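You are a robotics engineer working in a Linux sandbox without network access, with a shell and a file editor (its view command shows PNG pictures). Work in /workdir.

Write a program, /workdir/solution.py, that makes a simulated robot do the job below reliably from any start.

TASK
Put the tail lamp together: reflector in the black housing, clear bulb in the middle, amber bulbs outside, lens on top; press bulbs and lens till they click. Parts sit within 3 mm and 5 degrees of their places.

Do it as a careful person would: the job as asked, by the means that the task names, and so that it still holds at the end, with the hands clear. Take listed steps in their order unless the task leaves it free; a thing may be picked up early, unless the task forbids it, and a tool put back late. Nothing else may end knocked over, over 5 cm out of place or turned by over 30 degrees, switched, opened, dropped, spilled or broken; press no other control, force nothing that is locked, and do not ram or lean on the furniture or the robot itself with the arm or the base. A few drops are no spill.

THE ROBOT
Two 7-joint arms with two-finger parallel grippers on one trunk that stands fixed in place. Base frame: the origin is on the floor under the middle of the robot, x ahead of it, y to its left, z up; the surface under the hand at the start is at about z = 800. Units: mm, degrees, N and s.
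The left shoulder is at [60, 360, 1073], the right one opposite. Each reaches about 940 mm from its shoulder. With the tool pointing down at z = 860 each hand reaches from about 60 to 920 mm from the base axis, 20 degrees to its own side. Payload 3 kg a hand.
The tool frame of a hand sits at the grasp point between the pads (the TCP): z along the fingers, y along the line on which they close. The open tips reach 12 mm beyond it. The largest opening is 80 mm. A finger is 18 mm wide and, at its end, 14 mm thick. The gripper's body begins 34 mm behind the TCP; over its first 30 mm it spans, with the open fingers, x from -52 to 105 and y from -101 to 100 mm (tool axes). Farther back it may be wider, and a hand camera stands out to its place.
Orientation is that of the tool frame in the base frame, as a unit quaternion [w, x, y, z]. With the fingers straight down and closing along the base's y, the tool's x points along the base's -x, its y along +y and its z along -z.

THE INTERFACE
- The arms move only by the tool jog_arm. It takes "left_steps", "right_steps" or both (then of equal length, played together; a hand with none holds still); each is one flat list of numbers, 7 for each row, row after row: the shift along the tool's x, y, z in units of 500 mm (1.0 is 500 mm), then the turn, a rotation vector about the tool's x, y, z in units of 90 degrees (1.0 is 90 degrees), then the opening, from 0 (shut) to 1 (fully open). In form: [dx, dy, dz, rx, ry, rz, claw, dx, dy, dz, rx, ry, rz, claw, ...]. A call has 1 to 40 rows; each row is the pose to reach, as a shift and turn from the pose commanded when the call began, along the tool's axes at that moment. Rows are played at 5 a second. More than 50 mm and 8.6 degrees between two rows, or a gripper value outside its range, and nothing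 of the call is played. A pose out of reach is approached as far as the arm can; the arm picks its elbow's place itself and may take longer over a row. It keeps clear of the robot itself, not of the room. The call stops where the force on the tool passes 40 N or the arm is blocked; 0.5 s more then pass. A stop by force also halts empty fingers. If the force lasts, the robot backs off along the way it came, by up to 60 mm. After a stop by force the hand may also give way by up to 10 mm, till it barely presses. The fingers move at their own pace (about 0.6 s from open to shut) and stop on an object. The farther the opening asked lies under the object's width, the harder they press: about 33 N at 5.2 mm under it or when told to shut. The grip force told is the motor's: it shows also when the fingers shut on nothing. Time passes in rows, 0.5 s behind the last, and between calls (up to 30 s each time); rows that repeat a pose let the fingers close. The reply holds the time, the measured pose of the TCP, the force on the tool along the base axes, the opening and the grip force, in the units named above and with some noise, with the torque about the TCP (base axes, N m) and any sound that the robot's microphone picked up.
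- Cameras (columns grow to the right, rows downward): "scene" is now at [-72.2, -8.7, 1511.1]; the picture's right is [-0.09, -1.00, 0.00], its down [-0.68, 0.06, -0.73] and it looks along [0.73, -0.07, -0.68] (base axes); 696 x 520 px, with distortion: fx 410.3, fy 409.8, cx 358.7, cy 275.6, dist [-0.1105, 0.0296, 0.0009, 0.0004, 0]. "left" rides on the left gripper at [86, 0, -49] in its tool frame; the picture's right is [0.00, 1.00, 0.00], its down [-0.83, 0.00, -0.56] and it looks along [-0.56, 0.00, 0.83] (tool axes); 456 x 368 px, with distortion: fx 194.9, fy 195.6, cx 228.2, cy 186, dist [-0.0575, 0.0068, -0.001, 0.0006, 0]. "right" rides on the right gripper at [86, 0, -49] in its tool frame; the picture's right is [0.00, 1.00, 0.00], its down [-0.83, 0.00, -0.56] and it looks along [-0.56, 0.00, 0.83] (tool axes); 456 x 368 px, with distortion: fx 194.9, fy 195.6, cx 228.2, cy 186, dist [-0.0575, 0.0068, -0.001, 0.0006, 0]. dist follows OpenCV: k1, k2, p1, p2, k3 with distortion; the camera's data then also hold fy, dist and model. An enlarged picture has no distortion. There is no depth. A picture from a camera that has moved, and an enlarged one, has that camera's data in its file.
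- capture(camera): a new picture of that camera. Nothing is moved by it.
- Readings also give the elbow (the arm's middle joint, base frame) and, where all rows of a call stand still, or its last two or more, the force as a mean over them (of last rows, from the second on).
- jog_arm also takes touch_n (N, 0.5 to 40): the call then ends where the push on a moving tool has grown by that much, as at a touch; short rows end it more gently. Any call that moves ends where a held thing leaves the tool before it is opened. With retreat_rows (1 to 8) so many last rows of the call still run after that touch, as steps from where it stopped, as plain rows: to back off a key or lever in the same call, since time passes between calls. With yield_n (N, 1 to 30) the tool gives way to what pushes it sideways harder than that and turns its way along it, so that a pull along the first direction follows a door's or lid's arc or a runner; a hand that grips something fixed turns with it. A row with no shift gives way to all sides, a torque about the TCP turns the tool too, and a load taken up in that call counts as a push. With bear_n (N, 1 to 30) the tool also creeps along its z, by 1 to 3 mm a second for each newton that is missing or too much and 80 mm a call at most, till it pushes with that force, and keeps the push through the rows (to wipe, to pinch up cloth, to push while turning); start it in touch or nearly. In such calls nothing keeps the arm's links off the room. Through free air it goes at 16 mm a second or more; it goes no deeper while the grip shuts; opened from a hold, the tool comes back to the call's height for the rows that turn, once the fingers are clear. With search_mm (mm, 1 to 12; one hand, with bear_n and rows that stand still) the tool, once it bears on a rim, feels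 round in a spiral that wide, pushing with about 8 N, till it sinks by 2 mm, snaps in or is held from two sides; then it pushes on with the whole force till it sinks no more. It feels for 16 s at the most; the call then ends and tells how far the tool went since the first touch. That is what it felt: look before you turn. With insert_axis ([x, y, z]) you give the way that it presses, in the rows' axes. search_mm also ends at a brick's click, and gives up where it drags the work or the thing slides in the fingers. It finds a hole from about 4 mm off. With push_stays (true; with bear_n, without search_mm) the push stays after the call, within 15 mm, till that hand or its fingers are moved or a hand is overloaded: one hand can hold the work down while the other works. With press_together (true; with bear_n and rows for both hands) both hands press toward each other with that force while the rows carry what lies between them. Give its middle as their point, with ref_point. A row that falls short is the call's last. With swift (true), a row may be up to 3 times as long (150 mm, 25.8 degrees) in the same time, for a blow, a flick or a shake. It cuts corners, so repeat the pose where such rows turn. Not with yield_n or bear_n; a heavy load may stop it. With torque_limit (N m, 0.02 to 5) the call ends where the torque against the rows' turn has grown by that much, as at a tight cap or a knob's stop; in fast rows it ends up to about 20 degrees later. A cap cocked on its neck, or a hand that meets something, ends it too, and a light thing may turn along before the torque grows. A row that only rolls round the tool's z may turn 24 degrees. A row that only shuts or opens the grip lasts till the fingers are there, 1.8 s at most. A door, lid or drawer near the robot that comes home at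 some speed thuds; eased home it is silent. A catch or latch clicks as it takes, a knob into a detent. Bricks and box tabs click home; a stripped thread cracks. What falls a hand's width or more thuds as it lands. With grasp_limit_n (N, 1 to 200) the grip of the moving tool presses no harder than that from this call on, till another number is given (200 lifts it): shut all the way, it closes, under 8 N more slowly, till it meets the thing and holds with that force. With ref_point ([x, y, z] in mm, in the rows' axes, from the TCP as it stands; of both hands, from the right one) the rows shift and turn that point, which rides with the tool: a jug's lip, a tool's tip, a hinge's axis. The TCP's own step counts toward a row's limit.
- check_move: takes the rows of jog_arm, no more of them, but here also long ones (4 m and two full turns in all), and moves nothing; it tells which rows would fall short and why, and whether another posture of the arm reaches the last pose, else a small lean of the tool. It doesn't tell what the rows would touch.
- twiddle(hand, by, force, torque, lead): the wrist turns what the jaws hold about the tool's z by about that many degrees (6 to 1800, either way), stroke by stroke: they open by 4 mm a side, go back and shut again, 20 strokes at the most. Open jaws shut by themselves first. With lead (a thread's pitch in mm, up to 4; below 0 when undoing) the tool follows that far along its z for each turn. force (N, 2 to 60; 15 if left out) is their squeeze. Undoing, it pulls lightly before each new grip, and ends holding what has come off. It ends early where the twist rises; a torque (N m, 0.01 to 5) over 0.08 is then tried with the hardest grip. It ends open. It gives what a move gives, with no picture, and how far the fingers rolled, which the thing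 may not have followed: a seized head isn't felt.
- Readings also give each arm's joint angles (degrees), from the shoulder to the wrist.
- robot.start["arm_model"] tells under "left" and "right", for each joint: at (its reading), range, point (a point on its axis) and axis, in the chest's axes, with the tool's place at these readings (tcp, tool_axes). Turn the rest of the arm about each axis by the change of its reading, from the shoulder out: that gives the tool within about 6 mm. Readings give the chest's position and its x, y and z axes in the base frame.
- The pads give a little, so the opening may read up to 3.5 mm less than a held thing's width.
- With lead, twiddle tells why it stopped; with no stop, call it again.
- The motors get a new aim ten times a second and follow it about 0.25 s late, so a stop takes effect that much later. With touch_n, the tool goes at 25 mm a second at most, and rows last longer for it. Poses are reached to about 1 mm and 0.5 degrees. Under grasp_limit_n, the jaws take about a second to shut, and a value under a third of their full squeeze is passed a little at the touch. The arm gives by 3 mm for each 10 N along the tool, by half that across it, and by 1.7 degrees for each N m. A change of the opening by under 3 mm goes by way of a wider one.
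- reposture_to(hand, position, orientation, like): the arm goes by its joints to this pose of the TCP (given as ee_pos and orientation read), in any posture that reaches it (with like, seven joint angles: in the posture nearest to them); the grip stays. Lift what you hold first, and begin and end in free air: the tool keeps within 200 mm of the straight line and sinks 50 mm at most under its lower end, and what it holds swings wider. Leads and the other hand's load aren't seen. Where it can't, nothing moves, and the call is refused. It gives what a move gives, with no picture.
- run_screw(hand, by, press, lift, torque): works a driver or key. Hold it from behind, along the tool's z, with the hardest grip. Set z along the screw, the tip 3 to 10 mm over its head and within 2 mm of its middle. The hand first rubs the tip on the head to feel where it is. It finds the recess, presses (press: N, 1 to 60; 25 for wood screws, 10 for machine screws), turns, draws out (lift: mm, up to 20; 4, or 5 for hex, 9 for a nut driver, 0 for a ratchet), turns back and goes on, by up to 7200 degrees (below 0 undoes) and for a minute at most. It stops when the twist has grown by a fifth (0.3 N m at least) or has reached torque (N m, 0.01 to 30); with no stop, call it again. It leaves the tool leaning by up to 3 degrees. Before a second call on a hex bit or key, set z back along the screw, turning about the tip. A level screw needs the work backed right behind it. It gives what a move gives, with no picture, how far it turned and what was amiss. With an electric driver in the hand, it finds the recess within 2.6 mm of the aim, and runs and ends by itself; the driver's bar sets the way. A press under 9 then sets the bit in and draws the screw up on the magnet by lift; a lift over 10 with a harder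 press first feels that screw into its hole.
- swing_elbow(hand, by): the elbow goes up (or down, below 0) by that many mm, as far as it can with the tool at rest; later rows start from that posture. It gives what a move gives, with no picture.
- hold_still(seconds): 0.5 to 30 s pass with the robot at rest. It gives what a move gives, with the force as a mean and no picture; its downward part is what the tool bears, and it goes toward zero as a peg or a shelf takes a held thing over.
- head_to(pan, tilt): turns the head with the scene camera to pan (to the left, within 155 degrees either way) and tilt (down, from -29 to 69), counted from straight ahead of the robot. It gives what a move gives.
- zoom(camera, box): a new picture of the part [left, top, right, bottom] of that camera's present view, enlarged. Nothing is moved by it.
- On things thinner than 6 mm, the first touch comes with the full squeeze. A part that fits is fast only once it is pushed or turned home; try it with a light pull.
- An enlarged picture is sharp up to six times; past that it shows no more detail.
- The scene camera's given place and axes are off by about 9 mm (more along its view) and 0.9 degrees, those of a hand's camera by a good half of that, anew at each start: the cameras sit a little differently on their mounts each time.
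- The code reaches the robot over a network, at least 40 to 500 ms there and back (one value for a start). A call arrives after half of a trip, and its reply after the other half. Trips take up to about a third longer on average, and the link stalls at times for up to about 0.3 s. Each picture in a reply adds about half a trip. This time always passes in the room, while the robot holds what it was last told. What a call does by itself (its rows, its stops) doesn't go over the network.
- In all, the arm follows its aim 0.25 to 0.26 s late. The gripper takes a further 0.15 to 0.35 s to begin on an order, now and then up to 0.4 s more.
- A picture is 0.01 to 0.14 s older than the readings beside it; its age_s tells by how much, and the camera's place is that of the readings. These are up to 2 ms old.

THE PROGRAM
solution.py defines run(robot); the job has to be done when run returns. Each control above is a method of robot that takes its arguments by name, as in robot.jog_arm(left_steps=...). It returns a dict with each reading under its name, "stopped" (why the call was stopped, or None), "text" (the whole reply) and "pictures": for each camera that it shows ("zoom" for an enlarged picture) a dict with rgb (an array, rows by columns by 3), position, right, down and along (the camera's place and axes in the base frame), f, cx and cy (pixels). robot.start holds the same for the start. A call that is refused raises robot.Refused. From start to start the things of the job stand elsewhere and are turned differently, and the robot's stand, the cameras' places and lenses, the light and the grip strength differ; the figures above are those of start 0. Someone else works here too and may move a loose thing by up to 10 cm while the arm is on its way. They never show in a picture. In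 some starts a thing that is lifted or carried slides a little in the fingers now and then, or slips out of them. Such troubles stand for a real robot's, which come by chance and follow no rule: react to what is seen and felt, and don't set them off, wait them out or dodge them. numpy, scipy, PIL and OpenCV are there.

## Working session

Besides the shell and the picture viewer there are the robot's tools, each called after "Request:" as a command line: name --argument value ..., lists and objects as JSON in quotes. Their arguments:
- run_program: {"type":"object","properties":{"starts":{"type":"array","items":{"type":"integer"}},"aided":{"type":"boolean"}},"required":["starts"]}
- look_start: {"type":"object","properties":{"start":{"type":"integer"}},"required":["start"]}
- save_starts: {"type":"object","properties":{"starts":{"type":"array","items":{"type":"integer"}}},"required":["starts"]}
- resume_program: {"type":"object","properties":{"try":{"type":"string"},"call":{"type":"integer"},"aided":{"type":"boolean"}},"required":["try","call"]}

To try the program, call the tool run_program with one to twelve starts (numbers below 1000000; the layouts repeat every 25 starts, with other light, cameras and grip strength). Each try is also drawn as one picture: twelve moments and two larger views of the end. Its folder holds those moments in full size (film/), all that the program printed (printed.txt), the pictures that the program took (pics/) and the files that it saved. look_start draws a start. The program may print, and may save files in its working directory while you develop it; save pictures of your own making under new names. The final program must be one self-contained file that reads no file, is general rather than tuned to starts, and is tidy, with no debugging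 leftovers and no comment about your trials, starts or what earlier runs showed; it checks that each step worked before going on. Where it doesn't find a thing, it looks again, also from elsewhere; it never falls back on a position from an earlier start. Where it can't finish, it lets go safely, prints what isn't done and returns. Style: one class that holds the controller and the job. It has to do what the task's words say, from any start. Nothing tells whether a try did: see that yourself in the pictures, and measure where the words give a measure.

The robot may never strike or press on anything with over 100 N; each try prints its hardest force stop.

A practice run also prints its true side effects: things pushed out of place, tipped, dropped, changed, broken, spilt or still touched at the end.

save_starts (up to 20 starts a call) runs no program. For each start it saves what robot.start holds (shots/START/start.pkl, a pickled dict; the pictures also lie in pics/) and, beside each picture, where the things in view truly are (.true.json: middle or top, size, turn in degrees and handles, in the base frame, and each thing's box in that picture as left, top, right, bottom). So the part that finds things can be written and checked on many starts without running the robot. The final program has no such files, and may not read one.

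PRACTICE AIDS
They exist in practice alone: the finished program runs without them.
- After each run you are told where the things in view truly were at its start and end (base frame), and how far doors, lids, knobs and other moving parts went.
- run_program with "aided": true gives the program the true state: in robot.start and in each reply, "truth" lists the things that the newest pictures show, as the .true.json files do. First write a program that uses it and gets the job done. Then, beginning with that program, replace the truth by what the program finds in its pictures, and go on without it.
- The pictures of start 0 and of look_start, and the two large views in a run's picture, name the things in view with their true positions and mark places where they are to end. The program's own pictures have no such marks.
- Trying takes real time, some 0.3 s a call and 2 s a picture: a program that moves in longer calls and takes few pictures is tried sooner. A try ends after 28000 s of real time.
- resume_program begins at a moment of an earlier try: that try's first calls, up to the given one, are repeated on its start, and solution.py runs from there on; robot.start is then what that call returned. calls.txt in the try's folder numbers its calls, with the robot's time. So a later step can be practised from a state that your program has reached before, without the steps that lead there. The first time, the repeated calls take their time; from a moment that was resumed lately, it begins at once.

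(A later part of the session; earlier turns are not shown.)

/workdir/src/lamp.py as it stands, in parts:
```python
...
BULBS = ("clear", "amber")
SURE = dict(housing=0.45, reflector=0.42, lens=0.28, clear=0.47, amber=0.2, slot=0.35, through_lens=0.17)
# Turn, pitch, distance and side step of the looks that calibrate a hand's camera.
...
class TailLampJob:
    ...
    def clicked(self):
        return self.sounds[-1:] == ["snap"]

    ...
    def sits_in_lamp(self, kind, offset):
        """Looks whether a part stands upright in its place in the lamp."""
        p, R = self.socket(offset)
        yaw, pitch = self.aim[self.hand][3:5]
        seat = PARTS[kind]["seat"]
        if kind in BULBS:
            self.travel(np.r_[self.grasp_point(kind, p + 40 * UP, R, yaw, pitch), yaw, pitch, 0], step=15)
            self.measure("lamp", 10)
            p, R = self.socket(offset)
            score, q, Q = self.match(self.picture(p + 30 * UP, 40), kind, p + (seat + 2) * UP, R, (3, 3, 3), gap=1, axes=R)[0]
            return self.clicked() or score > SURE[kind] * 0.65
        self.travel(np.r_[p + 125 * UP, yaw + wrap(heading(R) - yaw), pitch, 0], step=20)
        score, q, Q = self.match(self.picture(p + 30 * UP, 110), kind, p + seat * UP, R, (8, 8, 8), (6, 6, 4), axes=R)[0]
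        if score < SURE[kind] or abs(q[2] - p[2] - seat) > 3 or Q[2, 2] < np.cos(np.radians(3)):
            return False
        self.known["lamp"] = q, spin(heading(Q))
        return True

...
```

```bash
cd /workdir; sed -n 480,520p src/lamp.py; cat src/dev.py; cat off.py; cat t20.py; cat src/exp7.py src/exp5.py
```

```text
    def search(self, thing):
        """Finds a thing anew: from above its last place, with the head, then by sweeping the table."""
        if thing in self.known and self.hand in self.mount:
            turn = SIDE[self.hand] * (self.bearing(self.hand, self.known[thing][0]) - self.aim[self.hand][3])
            for turn in (np.clip(turn, 0, 180), 120):
                self.look_from(self.known[thing][0], turn, -turn / 6, 260)
                if self.measure(thing, 135, 170):
                    return
        if self.aim[self.hand][0] > 400:
            self.park()
        if self.survey(thing):
            return
        for y, x in itertools.product((-80, 120, -280), (600, 780)):
            spot = np.array([x, y, TABLE])
            self.look_from(spot, 150, -25, 280)
            seen = self.recognise(self.picture(spot, 170), thing, spot, spin(90), 135)
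            if seen:
                self.known[thing] = seen
                return
        raise RuntimeError(f"the {thing} was not found")

    def calibrate(self):
        """Finds how the hand's camera sits on its mount, and the table's height, from several looks at the lamp."""
        kind, rest = self.model("lamp")
        self.jaws(80)
        for _ in range(4):
            surveyed = self.known["lamp"][0]
            views = []
            for look in LOOKS:
                p, R = self.known["lamp"]
                self.look_from(p + 20 * UP, *look)
                view = self.picture(p + 20 * UP, 110 if views else 150)
                seen = self.recognise(view, "lamp", p, R, 30 if views else 120)
                if seen:
                    views = [v for v in views if apart(v[1], seen[0]) < 25] + [(view["picture"], *seen)]
                    self.known["lamp"] = seen
            x, misfit = self.solve_mount(kind, TABLE + rest, views) if len(views) >= len(LOOKS) - 1 else (None, np.inf)
            if misfit < 0.7:
                if not self.mount and apart(x[6:9], surveyed) < 75:
                    self.skew = (x[6:9] - surveyed) * [1, 1, 0]
                    self.known = {thing: (p + self.skew, R) for thing, (p, R) in self.known.items()}


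import pickle, time, traceback
LOG = open('log.txt', 'w')
np.set_printoptions(suppress=True, precision=2, linewidth=200)
def log(*a): print(*a, file=LOG, flush=True)
def short(v):
    if isinstance(v, np.ndarray): return f'yaw{heading(v):.1f}' if v.shape == (3, 3) else str(v.round(2))
    if isinstance(v, (tuple, list)): return '(' + ' '.join(short(x) for x in v[:10]) + ')'
    if isinstance(v, dict): return 'view'
    if isinstance(v, (float, np.floating)): return f'{v:.2f}'
    return str(v)

class Dev(TailLampJob):
    n = 0; calls = 0; stack = []; events = []; truth = None
    def jog(self, rows, **opt):
        ok = super().jog(rows, **opt); L = self.now; h = self.hand; self.calls += 1
        log(f"    {L['time_s']:.1f} {h[0]}", opt or '', L[h+'_ee_pos'], 'F', L[h+'_wrist_force'], 'M', L[h+'_moment'], 'op', L[h+'_opening'], L[h+'_finger_force'], 'q47', L[h+'_joint angles'][3], L[h+'_joint angles'][6], (L['stopped'] or '')[:200 if L['stopped'] and 'as much as' not in L['stopped'] else 40], L.get('heard', ''), [v for k, v in L.items() if 'out of reach' in k] or '')
        if L['stopped'] and 'as much as' not in L['stopped']: self.events.append('STOP ' + L['stopped'][:80])
        if any('out of reach' in k for k in L): self.events.append('REACH')
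        if L.get('heard') and L['heard'] != 'snap': self.events.append(L['heard'])
        return ok
    def picture(self, point, radius, camera=None):
        v = super().picture(point, radius, camera); self.n += 1; h = v['camera']
        tag = '_'.join(self.stack[-2:]).replace(' ', '')
        d = dict(view={k: x for k, x in v.items() if k not in ('rgb', 'logs')}, tag=tag, hand=h, tool=self.pose(self.hand), aim=self.aim.get(h), known=dict(self.known), held=self.held and dict(self.held), fitted=list(self.fitted), table=dict(self.table), mount=dict(self.mount), truth=self.robot.truth)
        pickle.dump(d, open(f'w{self.n:03d}_{tag}.pkl', 'wb')); log('    pic', self.n, tag)
        return v
    def match(self, view, kind, *a, **k):
        f = super().match(view, kind, *a, **k)
        if self.stack[-1].split(':')[0] != 'solve_mount' and not (kind in BULBS and a[2] == (2, 2, 0) and f[0][0] < 0.3):
            log('      match', kind, a[2], short(f[0]), f'tilt{np.degrees(np.arccos(min(1, f[0][2][2, 2]))):.1f}', [round(x[0], 2) for x in f[1:] if apart(x[1], f[0][1]) > 8][:2])
        return f

def traced(name):
    f = getattr(TailLampJob, name)
    def g(self, *a, **k):
        self.stack.append(name + (':' + a[0] if a and isinstance(a[0], str) else ''))
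        log('>', name, short([x for x in a if not isinstance(x, list)]))
        try: r = f(self, *a, **k)
        finally: self.stack.pop()
        if r is not None: log('<', name, short(r))
        if name == 'slid' and r:
            p, R = self.held_pose(); self.events.append('slid ' + self.held['kind']); log('   held', self.held['p'], short(R))
        if name == 'pick': log('   held', self.held['p'], short(self.held_pose()[1]), self.aim[self.hand][3])
        if name == 'search' and self.mount: self.events.append('search ' + a[0])
        if name == 'sight_lamp':
            self.sights = getattr(self, 'sights', 0) + 1
            if self.sights > 1: self.events.append('retry ' + self.held['kind'])
        if name == 'pick': self.sights = 0
        if name == 'feel_in': self.events.append('feel ' + self.held['kind'])
        return r
    setattr(Dev, name, g)
for name in 'fit pick plan approach lower_in sight_lamp slid correct_lamp press_home feel_in press sits_in_lamp search survey calibrate solve_mount put_back in_place'.split(): traced(name)

class Spy:
    truth = None
    def __init__(self, robot): self.r = robot; self.start = robot.start; self.Refused = robot.Refused; self.count = 0
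    def __getattr__(self, name):
        f = getattr(self.r, name)
        def g(**k):
            rep = f(**k); self.count += 1
            if name == 'zoom': self.truth = rep.pop('truth', None)
            return rep
        return g

def run(robot):
    job = Dev(Spy(robot)); t = time.process_time()
    try: job.run()
    except Exception: log(traceback.format_exc()); print(traceback.format_exc()[-600:])
    print(job.events, f"t={job.now['time_s']:.0f} cpu={time.process_time() - t:.0f} pics={job.n}")
import sys; sys.path.insert(0,'src')
from lamp import *
import lamp,pickle,glob,time
from ds import views,truth,RUNS
from mont import mont
np.set_printoptions(suppress=True,linewidth=200,precision=2)
class R0: start=pickle.load(open('/workdir/shots/0/start.pkl','rb'))
J=TailLampJob(R0)
G=pickle.load(open('gold2.pkl','rb')); Z=pickle.load(open('goldz.pkl','rb'))
NAME=dict(housing='tail lamp housing',reflector='lamp reflector',lens='tail lamp lens',clear='clear bulb',amber='amber bulb')
def V(v):
    k=(v['file'].rsplit('/',1)[0],v['hand']); J.table[v['hand']]=Z.get(k,800.)
    return dict(J.as_view(v['view'],G.get(k,np.zeros(6))),camera=v['hand'])
def T(v,kind,near=None):
    L=[t for t in v['truth'] or [] if t['name']==NAME[kind]]
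    if not L: return None
    near=v['tool'][0] if near is None and v['tool'] else near
    t=L[0] if near is None else min(L,key=lambda t:np.linalg.norm(np.array(t['centre'])-near))
    return np.array([*t['centre'][:2],t['foot_top_z'][0]]),spin(t['yaw'])
def W(run,pat=''):
    out=[]
    for f in sorted(glob.glob(f'runs/{run}/w*.pkl')):
        if any(p in f.split('/')[-1] for p in pat.split('|')):
            d=pickle.load(open(f,'rb')); d['file']=f; d['view'].update(rgb=d['view']['picture']['rgb'],logs={}); out.append(d)
    return out
def draw(view,kind,p,R,im=None,col=(0,255,0)):
    im=view['rgb'][...,::-1].copy() if im is None else im; m=J.outline(kind,(view['eye']-p)@R)
    for u in J.project(view,m[:,:3]@R.T+p): cv2.circle(im,tuple(int(a*8) for a in np.clip(u,-1e4,1e4)),6,col,-1,cv2.LINE_AA,3)
    return im
def label(im,txt): im=np.ascontiguousarray(im); cv2.putText(im,txt,(3,14),0,.45,(0,255,255),1); return im
def show(run,pat='',cols=5,size=(365,298),out='/tmp/a.png'):
    mont([label(cv2.resize(d['view']['rgb'][...,::-1].copy(),size,interpolation=cv2.INTER_AREA),d['file'].split('/')[-1][1:-4]) for d in W(run,pat)],cols,size=size,out=out)
if __name__=='__main__': show(*sys.argv[1:3])
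from off import *
def fallen(views,kind,p,R):
    shape='fallen_'+kind
    seeds=J.match(views[0],shape,p+12*UP,np.eye(3),(135,135,0),(0,110,110),gap=3.5,tries=6)
    out=[]
    for s,q,Q in seeds:
        f=J.match(views[0],shape,q,Q,(8,8,28),(0,45,25),gap=2,axes=spin(heading(Q)),lift=unit(views[0]['eye']-q),also=views[1:])[0]
        out.append((f,s))
    return sorted(out,key=lambda f:-f[0][0])
ims=[]
for r in range(230,236):
    L=W(f'029_start{r}','drop')
    for a,b in zip(L[::2],L[1::2]):
        kind='clear' if 'clear' in a['tag'] else 'amber'
        v=a['view']; c=v['eye']+v['axes']@np.r_[(np.array([228,184])-v['centre'])/v['f'],1]*1; ray=c-v['eye']; p=v['eye']+ray*(800-v['eye'][2])/ray[2]
        t=time.time(); F=fallen([a['view'],b['view']],kind,p,None)
        tr=[(x['centre'],x['tilt']) for x in a['truth'] if kind in x['name']]
        print(r,kind,f'{time.time()-t:.0f}s',tr)
        for (s,q,Q),s0 in F[:3]: print(f'     {s:.2f} ({s0:.2f})',(q+20.5*Q[:,2]).round(),f'tilt {np.degrees(np.arccos(Q[2,2])):.0f}')
        s,q,Q=F[0][0]
        im=draw(v,'fallen_'+kind,q,Q); u=J.project(v,q+20*Q[:,2]).astype(int); x,y=np.clip(u-50,0,[356,268])
        ims.append(label(cv2.resize(im[y:y+100,x:x+100],(250,250)),f'{r} {s:.2f}'))
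mont(ims,6,size=(250,250),out='/tmp/a.png')

def run(robot):
    job = Dev(Spy(robot)); job.stack.append('x')
    rng = np.random.default_rng(int(abs(sum(robot.start['right_ee_pos'])) * 10))
    for job.hand in HANDS: job.park()
    for thing in ("lamp", "reflector", "amber", "clear", "lens"): job.search(thing)
    job.use('right')
    for n, kind in enumerate(('clear', 'amber', 'amber')):
        job.pick(kind, 0); home = job.held['home']
        lamp = job.known['lamp'][0]
        if n == 2:
            spot = job.known['lens'][0] + [20, -170, 0]
            tcp, axes = job.pose(job.hand); p, R = job.held_pose()
            goal = np.r_[spot[:2], job.table[job.hand] + tcp[2] - p[2], home[3:]]
            if job.hand == 'left': goal[:2] = (lamp[:2] + home[:2]) / 2
            job.travel(offset_by(goal, 60 * UP)); job.move(offset_by(goal, 5 * UP), step=15); job.lift(-9, step=1, touch_n=1.5)
            p = job.held_pose()[0]; job.let_go(); job.rise()
        else:
            f = (0, rng.uniform(.2, 1))[n] if rng.uniform() < .5 else rng.uniform(0, 1)
            job.travel(np.r_[home[:2] * (1 - f) + lamp[:2] * f, 900, home[3:]])
            p = job.held_pose()[0]; p[2] = 800; job.let_go()
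        job.stack.append('drop' + kind)
        for turn in (120, 40):
            job.look_from(p, turn, -turn / 6, 260); job.picture(p, 170)
        job.stack.pop()
        print(kind, p.round(), [(t['centre'], t['tilt']) for t in job.robot.truth if kind in t['name']])
        if n == 1: job.known.pop('amber'); job.fitted = []; job.known['amber'] = job.known['clear'][0] * 0 + ROW[0], ROW[1]
        if n == 0:
            a, row = job.known['amber']; d = row[:, 0] * np.sign(row[:, 0] @ (a - job.known['clear'][0])); ROW = (a + 44 * d, row)
    job.park()

_sl = Dev.sight_lamp
def sight_lamp(self, offset):
    kind = self.held['kind']
    if not hasattr(self, 'rng'): self.rng = np.random.default_rng(int(abs(sum(self.robot.start['right_ee_pos'])) * 10)); self.drops = {}
    n = self.drops[kind] = self.drops.get(kind, 0) + 1
    _sl(self, offset)
    if kind not in BULBS and n <= 2 and self.holding():
        over = self.stance_for(0, CARRY)
        way = np.r_[self.rng.normal(0, 16, 2), 0]
        if kind == 'reflector' and n == 1: way[:2] += (self.known['lens'][0] - self.known['lamp'][0])[:2]; way[2] = 40
        q = offset_by(over, way); q[3] += self.rng.normal(0, 6)
        self.travel(q)
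        self.jaws(80); self.jaws(0)
        log('#### DROP', kind, way); self.events.append(f'DROP {kind} {way.round()}')
Dev.sight_lamp = sight_lamp
```

```bash
cd /workdir; ls runs | cut -d_ -f1 | sort | uniq -c | tr '\n' ' '; echo; for k in clear amber; do echo $k; grep -h -A14 "> sits_in_lamp ($k" runs/0{17,18,19,20,21,22,23,24,25,26}*/log.txt 2>/dev/null | grep "match $k (3, 3, 3)" | sed -E 's/.*\) \(([0-9.-]+) .*/\1/' | sort -n | tr '\n' ' '; echo; done; diff src/lamp.py src/lamp_v3.py
```

```text
      1 002       1 004       1 005       1 006       1 007       1 008       1 009       1 010       1 011       1 012       1 013      12 014       1 015       4 016       4 017      12 018       4 019      10 020       2 021       4 022       3 023       4 024       3 025       4 026       1 027       1 028       6 029 
clear
0.43 0.53 0.55 0.55 0.55 0.55 0.56 0.56 0.58 0.58 0.59 0.59 0.59 0.59 0.59 0.59 0.60 0.60 0.60 0.60 0.60 0.62 0.62 0.64 
amber
0.21 0.58 0.58 0.58 0.58 0.59 0.60 0.61 0.62 0.62 0.62 0.62 0.63 0.63 0.63 0.63 0.63 0.63 0.63 0.64 0.64 0.64 0.64 0.64 0.64 0.64 0.64 0.64 0.65 0.65 0.65 0.65 0.65 0.66 0.66 0.66 0.66 0.67 0.67 0.67 0.67 0.67 0.67 0.68 0.68 0.68 0.69 
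45d44
< TINT = dict(clear=GREY + BRIGHT, amber=AMBER, fallen_clear=GREY + BRIGHT, fallen_amber=AMBER)
249,259c248
<             glass=np.vstack([radius * circle(48) + z * UP for radius, z in profile]),
<             wedge=np.vstack([6.5 * circle(16) + z * UP for z in (0, 7)]))
< 
<     def contour(self, body, eye, colour, count):
<         """The edge that a rounded body shows from `eye`."""
<         points = self.shapes[body]
<         sight = unit(25 * UP - eye)
<         across = unit(np.cross(sight, [0.6, 0.8, 0.01]))
<         normals = circle(count)[:, :2] @ [across, np.cross(sight, across)]
<         rays = (points - eye) / ((points - eye) @ sight)[:, None]
<         return self.edges(points[np.argmax(rays @ normals.T, 0)], normals, colour, 9)
---
>             glass=np.vstack([radius * circle(48) + z * UP for radius, z in profile]))
263,265d251
<         if kind in TINT:
<             rest = self.shapes[kind] if kind in BULBS else self.contour("wedge", eye, GREY + BRIGHT, 16)
<             return np.vstack([rest, self.contour("glass", eye, TINT[kind], 40)])
271a258,265
>         elif kind in BULBS:
>             glass = self.shapes["glass"]
>             sight = unit(25 * UP - eye)
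>             across = unit(np.cross(sight, [0.6, 0.8, 0.01]))
>             normals = circle(40)[:, :2] @ [across, np.cross(sight, across)]
>             rays = (glass - eye) / ((glass - eye) @ sight)[:, None]
>             contour = glass[np.argmax(rays @ normals.T, 0)]
>             rows = np.vstack([rows, self.edges(contour, normals, GREY + BRIGHT if kind == "clear" else AMBER, 9)])
326c320
<     def match(self, view, kind, p, R, reach, turn=(0, 0, 0), gap=2.0, tries=1, axes=np.eye(3), lift=UP, also=()):
---
>     def match(self, view, kind, p, R, reach, turn=(0, 0, 0), gap=2.0, tries=1, axes=np.eye(3), lift=UP):
330d323
<         Further views of the same thing may be given in `also`.
333c326
<         scale = np.r_[1.0, 1, 1, (7, 7, 7) if kind in TINT else (2, 1, 1)]
---
>         scale = np.r_[1.0, 1, 1, (7, 7, 7) if kind in BULBS else (2, 1, 1)]
342,343c335
<             table = np.mean([[self.agreement(v, kind, *place(np.r_[middle, t]), (shifts - middle) @ slide.T, mesh) for t in turns]
<                              for v in (view, *also)], 0)
---
>             table = np.array([self.agreement(view, kind, *place(np.r_[middle, t]), (shifts - middle) @ slide.T, mesh) for t in turns])
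```

```bash
cd /workdir; cp src/lamp_v3.py src/lamp_v4.py
python - <<'E'
for f in ('src/lamp_v4.py','src/lamp.py'):
    s=open(f).read()
    s=s.replace('return self.clicked() or score > SURE[kind] * 0.65','return self.clicked() or score > SURE["seated_bulb"]')
    s=s.replace('slot=0.35, through_lens=0.17)','slot=0.35, seated_bulb=0.35, through_lens=0.17)')
    open(f,'w').write(s)
E
cp src/lamp_v4.py solution.py; python -m py_compile solution.py && echo ok
```

```text
ok
```

Request:
run_program --starts '[300,303,308,311,314,317,319,321,323,324]'

```text
start 300: the program ran to its end; ended at 369 s after 231 calls; force stops 0; side effects: none; picture: runs/030_start300/film.png
truly, at the start (base frame, mm): tail lamp housing middle [746.0, -118.0, 812.0], turned -94.0 degrees; lamp reflector middle [610.0, -29.0, 813.0], turned -155.0 degrees; amber bulb middle [812.0, 66.0, 830.0], turned -88.0 degrees; clear bulb middle [813.0, 22.0, 830.0], turned -88.0 degrees; amber bulb middle [810.0, 110.0, 830.0], turned -88.0 degrees; tail lamp lens middle [612.0, -200.0, 815.0], turned -112.0 degrees; new spark plug middle [840.0, -303.0, 810.0], turned -82.0 degrees; used spark plug middle [840.0, -251.0, 810.0], turned -102.0 degrees; long engine bolt middle [839.0, -110.0, 808.0], turned -80.0 degrees; blue rag middle [866.0, -392.0, 803.0], its own corners [[794.0, -336.0, 803.0], [814.0, -464.0, 803.0], [940.0, -448.0, 805.0], [921.0, -320.0, 804.0]], 100% lying open
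truly, at the end (base frame, mm): tail lamp housing middle [748.0, -117.0, 812.0], turned -94.0 degrees; lamp reflector middle [748.0, -117.0, 821.0], turned -94.0 degrees; amber bulb middle [745.0, -167.0, 829.0], turned -93.0 degrees; clear bulb middle [748.0, -117.0, 829.0], turned -94.0 degrees; amber bulb middle [752.0, -67.0, 829.0], turned -95.0 degrees; tail lamp lens middle [748.0, -117.0, 840.0], turned -93.0 degrees
truly, parts that move: battery pack latch turns from 0 (shut) to 14 (open) degrees: -0 at the start, -0 to -0 on the way, -0 at the end; vice jaw slides from 0 (shut) to 60 (open) mm: 36 at the start, 36 to 36 on the way, 36 at the end; vice handle turns from 0 (shut) to 5400 (open) degrees: 3240 at the start, 3240 to 3240 on the way, 3240 at the end; spark plug tester button slides from 0 (shut) to 3 (open) mm: -0 at the start, -0 to -0 on the way, -0 at the end; contact arm of the spark plug tester turns from 0 (shut) to 108 (open) degrees: 108 at the start, 108 to 108 on the way, 108 at the end
The tail lamp is together.

start 303: the program ran to its end; ended at 296 s after 217 calls; force stops 0; side effects: none; picture: runs/030_start303/film.png
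truly, at the start (base frame, mm): tail lamp housing middle [756.0, -69.0, 812.0], turned -101.0 degrees; lamp reflector middle [636.0, 86.0, 813.0], turned -85.0 degrees; amber bulb middle [817.0, 103.0, 830.0], turned -76.0 degrees; clear bulb middle [828.0, 60.0, 830.0], turned -76.0 degrees; amber bulb middle [806.0, 146.0, 830.0], turned -76.0 degrees; tail lamp lens middle [655.0, -141.0, 815.0], turned -96.0 degrees; bulb block middle [817.0, 103.0, 809.0], turned -76.0 degrees
truly, at the end (base frame, mm): tail lamp housing middle [756.0, -70.0, 812.0], turned -102.0 degrees; lamp reflector middle [756.0, -70.0, 821.0], turned -101.0 degrees; amber bulb middle [746.0, -119.0, 829.0], turned -101.0 degrees; clear bulb middle [756.0, -70.0, 829.0], turned -101.0 degrees; amber bulb middle [766.0, -21.0, 829.0], turned -101.0 degrees; tail lamp lens middle [756.0, -70.0, 840.0], turned -101.0 degrees
truly, parts that move: battery pack latch turns from 0 (shut) to 14 (open) degrees: -0 at the start, -0 to -0 on the way, -0 at the end; spark plug tester button slides from 0 (shut) to 3 (open) mm: -0 at the start, -0 to -0 on the way, -0 at the end; vice jaw slides from 0 (shut) to 60 (open) mm: 36 at the start, 36 to 36 on the way, 36 at the end; vice handle turns from 0 (shut) to 5400 (open) degrees: 3240 at the start, 3240 to 3240 on the way, 3240 at the end; contact arm of the spark plug tester turns from 0 (shut) to 108 (open) degrees: 108 at the start, 108 to 108 on the way, 108 at the end
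The tail lamp is together.

start 308: the program ran to its end; ended at 321 s after 209 calls; force stops 0; side effects: none; picture: runs/030_start308/film.png
truly, at the start (base frame, mm): tail lamp housing middle [753.0, -101.0, 812.0], turned 140.0 degrees; lamp reflector middle [615.0, -136.0, 813.0], turned 122.0 degrees; amber bulb middle [700.0, 71.0, 830.0], turned -39.0 degrees; clear bulb middle [734.0, 43.0, 830.0], turned -39.0 degrees; amber bulb middle [666.0, 99.0, 830.0], turned -39.0 degrees; tail lamp lens middle [751.0, -325.0, 815.0], turned -58.0 degrees; vice jaw middle [711.0, 208.0, 868.0], slid to 36.0 (shut 0.0, open 60.0); vice handle middle [705.0, 214.0, 852.0], turned to 3240.0 degrees (shut 0.0, open 5400.0); parts scale tare button middle [671.0, 509.0, 979.0], slid to -0.0 (shut 0.0, open 2.0); bulb block middle [700.0, 71.0, 809.0], turned -39.0 degrees; long engine bolt middle [812.0, -49.0, 808.0], turned -35.0 degrees; parts scale middle [693.0, 608.0, 969.0], turned -45.0 degrees; used spark plug middle [913.0, -149.0, 810.0], turned -57.0 degrees; new spark plug middle [949.0, -186.0, 810.0], turned -37.0 degrees; drive boss middle [933.0, 85.0, 837.0], turned -45.0 degrees; wire brush middle [940.0, -49.0, 820.0], turned -42.0 degrees
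truly, at the end (base frame, mm): tail lamp housing middle [754.0, -100.0, 812.0], turned 139.0 degrees; lamp reflector middle [754.0, -100.0, 821.0], turned 139.0 degrees; amber bulb middle [792.0, -132.0, 829.0], turned -40.0 degrees; clear bulb middle [754.0, -100.0, 829.0], turned -42.0 degrees; amber bulb middle [717.0, -67.0, 829.0], turned -41.0 degrees; tail lamp lens middle [754.0, -100.0, 840.0], turned -41.0 degrees; steel parts dish middle [481.0, 707.0, 981.0], turned -45.0 degrees; top tool cabinet drawer middle [517.0, 687.0, 872.0], slid to 0.0 (shut 0.0, open 375.0); parts scale middle [693.0, 608.0, 969.0], turned -45.0 degrees; vice jaw middle [711.0, 208.0, 868.0], slid to 36.0 (shut 0.0, open 60.0); vice handle middle [705.0, 214.0, 852.0], turned to 3240.0 degrees (shut 0.0, open 5400.0); second tool cabinet drawer middle [517.0, 687.0, 779.0], slid to 0.0 (shut 0.0, open 375.0)
truly, parts that move: vice jaw slides from 0 (shut) to 60 (open) mm: 36 at the start, 36 to 36 on the way, 36 at the end; vice handle turns from 0 (shut) to 5400 (open) degrees: 3240 at the start, 3240 to 3240 on the way, 3240 at the end; parts scale tare button slides from 0 (shut) to 2 (open) mm: -0 at the start, -0 to -0 on the way, -0 at the end; top tool cabinet drawer slides from 0 (shut) to 375 (open) mm: 0 at the start, 0 to 0 on the way, 0 at the end; second tool cabinet drawer slides from 0 (shut) to 375 (open) mm: 0 at the start, 0 to 0 on the way, 0 at the end; battery pack latch turns from 0 (shut) to 14 (open) degrees: -0 at the start, -0 to -0 on the way, -0 at the end; contact arm of the spark plug tester turns from 0 (shut) to 108 (open) degrees: 108 at the start, 108 to 108 on the way, 108 at the end; spark plug tester button slides from 0 (shut) to 3 (open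) mm: -0 at the start, -0 to -0 on the way, -0 at the end
The tail lamp is together.

start 311: the program ran to its end; ended at 321 s after 190 calls; force stops 0; side effects: none; picture: runs/030_start311/film.png
truly, at the start (base frame, mm): tail lamp housing middle [721.0, -61.0, 812.0], turned -82.0 degrees; lamp reflector middle [591.0, 124.0, 813.0], turned -74.0 degrees; amber bulb middle [699.0, 150.0, 830.0], turned -68.0 degrees; clear bulb middle [715.0, 109.0, 830.0], turned -68.0 degrees; amber bulb middle [682.0, 191.0, 830.0], turned -68.0 degrees; tail lamp lens middle [600.0, -96.0, 815.0], turned -85.0 degrees; bulb block middle [699.0, 150.0, 809.0], turned -68.0 degrees; new spark plug middle [840.0, -203.0, 810.0], turned -82.0 degrees; used spark plug middle [840.0, -151.0, 810.0], turned -102.0 degrees; blue rag middle [866.0, -292.0, 803.0], its own corners [[794.0, -236.0, 803.0], [814.0, -364.0, 803.0], [940.0, -348.0, 805.0], [921.0, -220.0, 804.0]], 100% lying open; battery pack latch middle [844.0, -400.0, 831.0], turned to -0.0 degrees (shut 0.0, open 14.0)
truly, at the end (base frame, mm): tail lamp housing middle [720.0, -59.0, 812.0], turned -83.0 degrees; lamp reflector middle [720.0, -60.0, 821.0], turned -82.0 degrees; amber bulb middle [727.0, -109.0, 829.0], turned -81.0 degrees; clear bulb middle [720.0, -59.0, 829.0], turned -83.0 degrees; amber bulb middle [714.0, -10.0, 829.0], turned -82.0 degrees; tail lamp lens middle [720.0, -59.0, 840.0], turned -82.0 degrees
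truly, parts that move: battery pack latch turns from 0 (shut) to 14 (open) degrees: -0 at the start, -0 to -0 on the way, -0 at the end; spark plug tester button slides from 0 (shut) to 3 (open) mm: -0 at the start, -0 to -0 on the way, -0 at the end; vice jaw slides from 0 (shut) to 60 (open) mm: 36 at the start, 36 to 36 on the way, 36 at the end; vice handle turns from 0 (shut) to 5400 (open) degrees: 3240 at the start, 3240 to 3240 on the way, 3240 at the end; contact arm of the spark plug tester turns from 0 (shut) to 108 (open) degrees: 108 at the start, 108 to 108 on the way, 108 at the end
The tail lamp is together.

start 314: the program ran to its end; ended at 321 s after 218 calls; force stops 0; side effects: none; picture: runs/030_start314/film.png
truly, at the start (base frame, mm): tail lamp housing middle [781.0, -107.0, 812.0], turned -101.0 degrees; lamp reflector middle [670.0, -14.0, 813.0], turned 112.0 degrees; amber bulb middle [810.0, 65.0, 830.0], turned -73.0 degrees; clear bulb middle [823.0, 23.0, 830.0], turned -73.0 degrees; amber bulb middle [798.0, 107.0, 830.0], turned -73.0 degrees; tail lamp lens middle [636.0, -220.0, 815.0], turned -86.0 degrees; bulb block middle [810.0, 65.0, 809.0], turned -73.0 degrees; vice jaw middle [1000.0, 144.0, 868.0], slid to 36.0 (shut 0.0, open 60.0); vice handle middle [1000.0, 153.0, 852.0], turned to 3240.0 degrees (shut 0.0, open 5400.0); new spark plug middle [890.0, -303.0, 810.0], turned -82.0 degrees; used spark plug middle [890.0, -251.0, 810.0], turned -102.0 degrees
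truly, at the end (base frame, mm): tail lamp housing middle [781.0, -108.0, 812.0], turned -101.0 degrees; lamp reflector middle [781.0, -109.0, 821.0], turned 79.0 degrees; amber bulb middle [771.0, -158.0, 829.0], turned -102.0 degrees; clear bulb middle [781.0, -108.0, 829.0], turned -101.0 degrees; amber bulb middle [790.0, -59.0, 829.0], turned -101.0 degrees; tail lamp lens middle [781.0, -108.0, 840.0], turned -101.0 degrees
truly, parts that move: vice jaw slides from 0 (shut) to 60 (open) mm: 36 at the start, 36 to 36 on the way, 36 at the end; vice handle turns from 0 (shut) to 5400 (open) degrees: 3240 at the start, 3240 to 3240 on the way, 3240 at the end; battery pack latch turns from 0 (shut) to 14 (open) degrees: -0 at the start, -0 to -0 on the way, -0 at the end; spark plug tester button slides from 0 (shut) to 3 (open) mm: -0 at the start, -0 to -0 on the way, -0 at the end; contact arm of the spark plug tester turns from 0 (shut) to 108 (open) degrees: 108 at the start, 108 to 108 on the way, 108 at the end
The tail lamp is together.

start 317: the program ran to its end; ended at 285 s after 191 calls; force stops 0; side effects: none; picture: runs/030_start317/film.png
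truly, at the start (base frame, mm): tail lamp housing middle [732.0, -266.0, 812.0], turned -107.0 degrees; lamp reflector middle [603.0, -90.0, 813.0], turned -84.0 degrees; amber bulb middle [764.0, -56.0, 830.0], turned -79.0 degrees; clear bulb middle [773.0, -99.0, 830.0], turned -79.0 degrees; amber bulb middle [756.0, -13.0, 830.0], turned -79.0 degrees; tail lamp lens middle [575.0, -269.0, 815.0], turned 91.0 degrees; bulb block middle [764.0, -56.0, 809.0], turned -79.0 degrees; vice jaw middle [950.0, 44.0, 868.0], slid to 36.0 (shut 0.0, open 60.0); vice handle middle [950.0, 53.0, 852.0], turned to 3240.0 degrees (shut 0.0, open 5400.0)
truly, at the end (base frame, mm): tail lamp housing middle [733.0, -264.0, 812.0], turned -107.0 degrees; lamp reflector middle [734.0, -264.0, 821.0], turned -107.0 degrees; amber bulb middle [719.0, -312.0, 829.0], turned -108.0 degrees; clear bulb middle [733.0, -264.0, 829.0], turned -108.0 degrees; amber bulb middle [748.0, -216.0, 829.0], turned -108.0 degrees; tail lamp lens middle [733.0, -264.0, 840.0], turned 73.0 degrees
truly, parts that move: vice jaw slides from 0 (shut) to 60 (open) mm: 36 at the start, 36 to 36 on the way, 36 at the end; vice handle turns from 0 (shut) to 5400 (open) degrees: 3240 at the start, 3240 to 3240 on the way, 3240 at the end; spark plug tester button slides from 0 (shut) to 3 (open) mm: -0 at the start, -0 to -0 on the way, -0 at the end; contact arm of the spark plug tester turns from 0 (shut) to 108 (open) degrees: 108 at the start, 108 to 108 on the way, 108 at the end
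The tail lamp is together.

start 319: the program ran to its end; ended at 390 s after 227 calls; force stops 0; side effects: none; picture: runs/030_start319/film.png
truly, at the start (base frame, mm): tail lamp housing middle [754.0, -105.0, 812.0], turned -102.0 degrees; lamp reflector middle [644.0, 70.0, 813.0], turned -76.0 degrees; amber bulb middle [752.0, 77.0, 830.0], turned -104.0 degrees; clear bulb middle [741.0, 34.0, 830.0], turned -104.0 degrees; amber bulb middle [763.0, 119.0, 830.0], turned -104.0 degrees; tail lamp lens middle [642.0, -114.0, 815.0], turned -86.0 degrees; bulb block middle [752.0, 77.0, 809.0], turned -104.0 degrees
truly, at the end (base frame, mm): tail lamp housing middle [754.0, -106.0, 812.0], turned -103.0 degrees; lamp reflector middle [753.0, -106.0, 821.0], turned -103.0 degrees; amber bulb middle [743.0, -155.0, 829.0], turned -102.0 degrees; clear bulb middle [754.0, -106.0, 829.0], turned -102.0 degrees; amber bulb middle [765.0, -57.0, 829.0], turned -103.0 degrees; tail lamp lens middle [754.0, -106.0, 840.0], turned -102.0 degrees
truly, parts that move: battery pack latch turns from 0 (shut) to 14 (open) degrees: -0 at the start, -0 to -0 on the way, -0 at the end; spark plug tester button slides from 0 (shut) to 3 (open) mm: -0 at the start, -0 to -0 on the way, -0 at the end; vice jaw slides from 0 (shut) to 60 (open) mm: 36 at the start, 36 to 36 on the way, 36 at the end; vice handle turns from 0 (shut) to 5400 (open) degrees: 3240 at the start, 3240 to 3240 on the way, 3240 at the end; contact arm of the spark plug tester turns from 0 (shut) to 108 (open) degrees: 108 at the start, 108 to 108 on the way, 108 at the end
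The tail lamp is together.

start 321: the program ran to its end; ended at 386 s after 223 calls; force stops 0; side effects: none; picture: runs/030_start321/film.png
truly, at the start (base frame, mm): tail lamp housing middle [711.0, -161.0, 812.0], turned -80.0 degrees; lamp reflector middle [631.0, 87.0, 813.0], turned 81.0 degrees; amber bulb middle [770.0, 109.0, 830.0], turned -88.0 degrees; clear bulb middle [772.0, 65.0, 830.0], turned -88.0 degrees; amber bulb middle [769.0, 153.0, 830.0], turned -88.0 degrees; tail lamp lens middle [590.0, -143.0, 815.0], turned -83.0 degrees; used spark plug middle [840.0, -201.0, 810.0], turned -102.0 degrees; new spark plug middle [840.0, -253.0, 810.0], turned -82.0 degrees; bulb block middle [770.0, 109.0, 809.0], turned -88.0 degrees; long engine bolt middle [839.0, -60.0, 808.0], turned -80.0 degrees; blue rag middle [866.0, -342.0, 803.0], its own corners [[794.0, -286.0, 803.0], [814.0, -414.0, 803.0], [940.0, -398.0, 805.0], [921.0, -270.0, 804.0]], 100% lying open; battery pack latch middle [844.0, -450.0, 831.0], turned to -0.0 degrees (shut 0.0, open 14.0); wire brush middle [930.0, -150.0, 820.0], turned -87.0 degrees
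truly, at the end (base frame, mm): tail lamp housing middle [711.0, -161.0, 812.0], turned -81.0 degrees; lamp reflector middle [711.0, -162.0, 821.0], turned 99.0 degrees; amber bulb middle [719.0, -211.0, 829.0], turned -80.0 degrees; clear bulb middle [711.0, -161.0, 829.0], turned -81.0 degrees; amber bulb middle [703.0, -112.0, 829.0], turned -82.0 degrees; tail lamp lens middle [711.0, -161.0, 840.0], turned -81.0 degrees
truly, parts that move: battery pack latch turns from 0 (shut) to 14 (open) degrees: -0 at the start, -0 to -0 on the way, -0 at the end; spark plug tester button slides from 0 (shut) to 3 (open) mm: -0 at the start, -0 to -0 on the way, -0 at the end; vice jaw slides from 0 (shut) to 60 (open) mm: 36 at the start, 36 to 36 on the way, 36 at the end; contact arm of the spark plug tester turns from 0 (shut) to 108 (open) degrees: 108 at the start, 108 to 108 on the way, 108 at the end; vice handle turns from 0 (shut) to 5400 (open) degrees: 3240 at the start, 3240 to 3240 on the way, 3240 at the end
The tail lamp is together.

start 323: the program ran to its end; ended at 371 s after 226 calls; force stops 0; side effects: none; picture: runs/030_start323/film.png
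truly, at the start (base frame, mm): tail lamp housing middle [769.0, -21.0, 812.0], turned -80.0 degrees; lamp reflector middle [643.0, 105.0, 813.0], turned -113.0 degrees; amber bulb middle [772.0, 156.0, 830.0], turned -59.0 degrees; clear bulb middle [795.0, 118.0, 830.0], turned -59.0 degrees; amber bulb middle [749.0, 193.0, 830.0], turned -59.0 degrees; tail lamp lens middle [636.0, -131.0, 815.0], turned -97.0 degrees; bulb block middle [772.0, 156.0, 809.0], turned -59.0 degrees
truly, at the end (base frame, mm): tail lamp housing middle [770.0, -23.0, 812.0], turned -80.0 degrees; lamp reflector middle [770.0, -22.0, 821.0], turned -80.0 degrees; amber bulb middle [778.0, -72.0, 829.0], turned -80.0 degrees; clear bulb middle [770.0, -23.0, 829.0], turned -80.0 degrees; amber bulb middle [761.0, 27.0, 829.0], turned -80.0 degrees; tail lamp lens middle [770.0, -23.0, 840.0], turned -81.0 degrees
truly, parts that move: battery pack latch turns from 0 (shut) to 14 (open) degrees: -0 at the start, -0 to -0 on the way, -0 at the end; contact arm of the spark plug tester turns from 0 (shut) to 108 (open) degrees: 108 at the start, 108 to 108 on the way, 108 at the end; vice jaw slides from 0 (shut) to 60 (open) mm: 36 at the start, 36 to 36 on the way, 36 at the end; vice handle turns from 0 (shut) to 5400 (open) degrees: 3240 at the start, 3240 to 3240 on the way, 3240 at the end
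The tail lamp is together.

start 324: the program ran to its end; ended at 263 s after 203 calls; force stops 0; side effects: none; picture: runs/030_start324/film.png
truly, at the start (base frame, mm): tail lamp housing middle [657.0, -117.0, 812.0], turned -96.0 degrees; lamp reflector middle [538.0, 17.0, 813.0], turned -123.0 degrees; amber bulb middle [657.0, 56.0, 830.0], turned -96.0 degrees; clear bulb middle [652.0, 12.0, 830.0], turned -96.0 degrees; amber bulb middle [662.0, 99.0, 830.0], turned -96.0 degrees; tail lamp lens middle [571.0, -302.0, 815.0], turned 103.0 degrees; vice jaw middle [850.0, 144.0, 868.0], slid to 36.0 (shut 0.0, open 60.0); vice handle middle [850.0, 153.0, 852.0], turned to 3240.0 degrees (shut 0.0, open 5400.0); bulb block middle [657.0, 56.0, 809.0], turned -96.0 degrees; used spark plug middle [740.0, -251.0, 810.0], turned -102.0 degrees; new spark plug middle [740.0, -303.0, 810.0], turned -82.0 degrees; parts scale tare button middle [1034.0, 385.0, 979.0], slid to -0.0 (shut 0.0, open 2.0); long engine bolt middle [739.0, -110.0, 808.0], turned -80.0 degrees
truly, at the end (base frame, mm): tail lamp housing middle [656.0, -116.0, 812.0], turned -96.0 degrees; lamp reflector middle [656.0, -116.0, 821.0], turned -96.0 degrees; amber bulb middle [651.0, -166.0, 829.0], turned -97.0 degrees; clear bulb middle [656.0, -116.0, 829.0], turned -96.0 degrees; amber bulb middle [661.0, -66.0, 829.0], turned -96.0 degrees; tail lamp lens middle [656.0, -116.0, 840.0], turned 84.0 degrees
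truly, parts that move: vice jaw slides from 0 (shut) to 60 (open) mm: 36 at the start, 36 to 36 on the way, 36 at the end; vice handle turns from 0 (shut) to 5400 (open) degrees: 3240 at the start, 3240 to 3240 on the way, 3240 at the end; parts scale tare button slides from 0 (shut) to 2 (open) mm: -0 at the start, -0 to -0 on the way, -0 at the end; battery pack latch turns from 0 (shut) to 14 (open) degrees: -0 at the start, -0 to -0 on the way, -0 at the end; spark plug tester button slides from 0 (shut) to 3 (open) mm: -0 at the start, -0 to -0 on the way, -0 at the end; contact arm of the spark plug tester turns from 0 (shut) to 108 (open) degrees: 108 at the start, 108 to 108 on the way, 108 at the end
The tail lamp is together.
```

View /workdir/runs/030_start319/film.png

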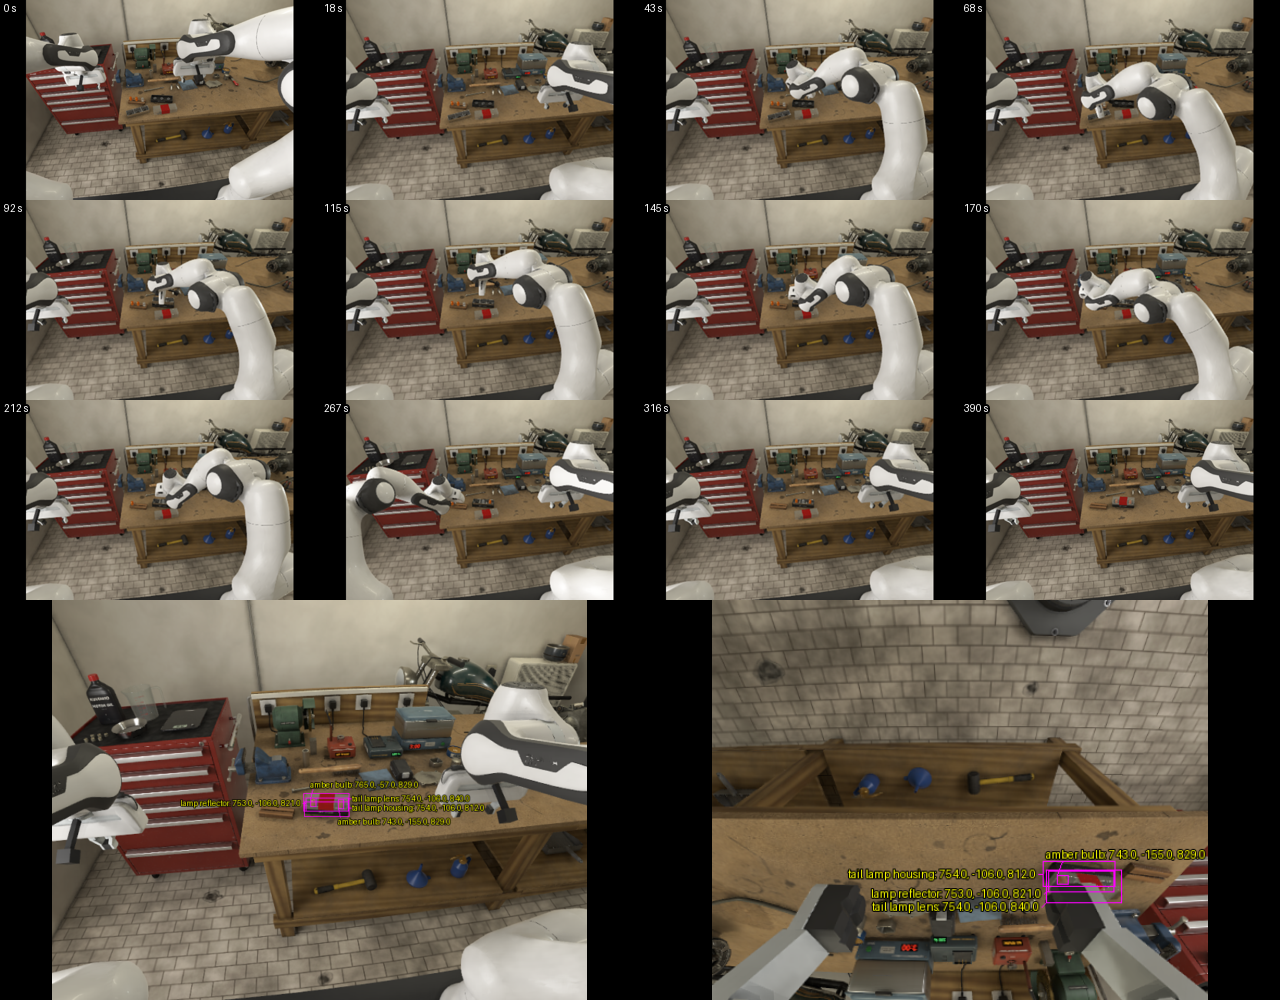

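```bash
cd /workdir; ls runs/030_start319; head -c 1500 runs/030_start319/calls.txt; for r in runs/030_*; do echo $r $(grep -c -i "snap" $r/calls.txt); done; du -sh runs; df -h . | tail -1
```

```text
calls.txt
film
film.png
pics
printed.txt
solution.py
1 2.3 s jog_arm
2 4.5 s jog_arm
3 5.8 s head_to
4 6.1 s capture
5 6.6 s zoom
6 12.8 s zoom
7 17.8 s zoom
8 18.2 s zoom
9 18.7 s zoom
10 19.3 s zoom
11 27.1 s jog_arm
12 30.4 s jog_arm
13 30.7 s zoom
14 34.7 s jog_arm
15 35.0 s zoom
16 37.8 s jog_arm
17 38.1 s zoom
18 43.1 s jog_arm
19 43.5 s zoom
20 46.1 s jog_arm
21 46.4 s zoom
22 49.5 s jog_arm
23 49.9 s zoom
24 54.0 s jog_arm
25 54.3 s zoom
26 56.7 s jog_arm
27 57.0 s zoom
28 61.9 s jog_arm
29 65.7 s jog_arm
30 66.1 s zoom
31 68.4 s jog_arm
32 68.7 s zoom
33 71.4 s jog_arm
34 72.6 s jog_arm
35 73.8 s jog_arm
36 74.1 s zoom
37 76.7 s jog_arm
38 77.0 s zoom
39 79.5 s jog_arm
40 82.0 s jog_arm
41 82.3 s zoom
42 86.4 s jog_arm
43 88.6 s jog_arm
44 89.0 s zoom
45 91.0 s jog_arm
46 92.2 s jog_arm
47 93.4 s jog_arm
48 95.2 s jog_arm
49 100.0 s jog_arm
50 104.8 s jog_arm
51 106.2 s jog_arm
52 108.2 s jog_arm
53 109.7 s jog_arm
54 110.0 s zoom
55 114.6 s jog_arm
56 118.2 s jog_arm
57 118.5 s zoom
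58 120.5 s jog_arm
59 120.8 s zoom
60 123.3 s jog_arm
61 123.7 s zoom
62 126.3 s jog_arm
63 126.7 s zoom
64 128.7 s jog_arm
65 130.9 s jog_arm
66 131.2 s zoom
67 133.4 s zoom
68 133.8 s zoom
69 135.8 s jog_arm
70 138.3 s jog_arm
71 138.6 s zoom
72 139.2 s zoom
73 141.3 s jog_arm
74 142.6 s jog_arm
75 144.6 s jog_arm
76 146.0 s jog_arm
77 147.4 s jog_arm
78 148.6 s jog_arm
79 148.9 s zoom
80 149.5 s zoom
81 152.7 s jog_arm
82 154.2 s jog_arm
83 155.5 s jog_arm
84 156.8 s jog_arm
85 158.0 s jog_arm
86 159.3 s jog_arm
87 161.4 s jog_arm
88 16runs/030_start300 0
runs/030_start303 0
runs/030_start308 0
runs/030_start311 0
runs/030_start314 0
runs/030_start317 0
runs/030_start319 0
runs/030_start321 0
runs/030_start323 0
runs/030_start324 0
4.4G	runs
/dev/vda        252G  5.9G   76G   8% /
```

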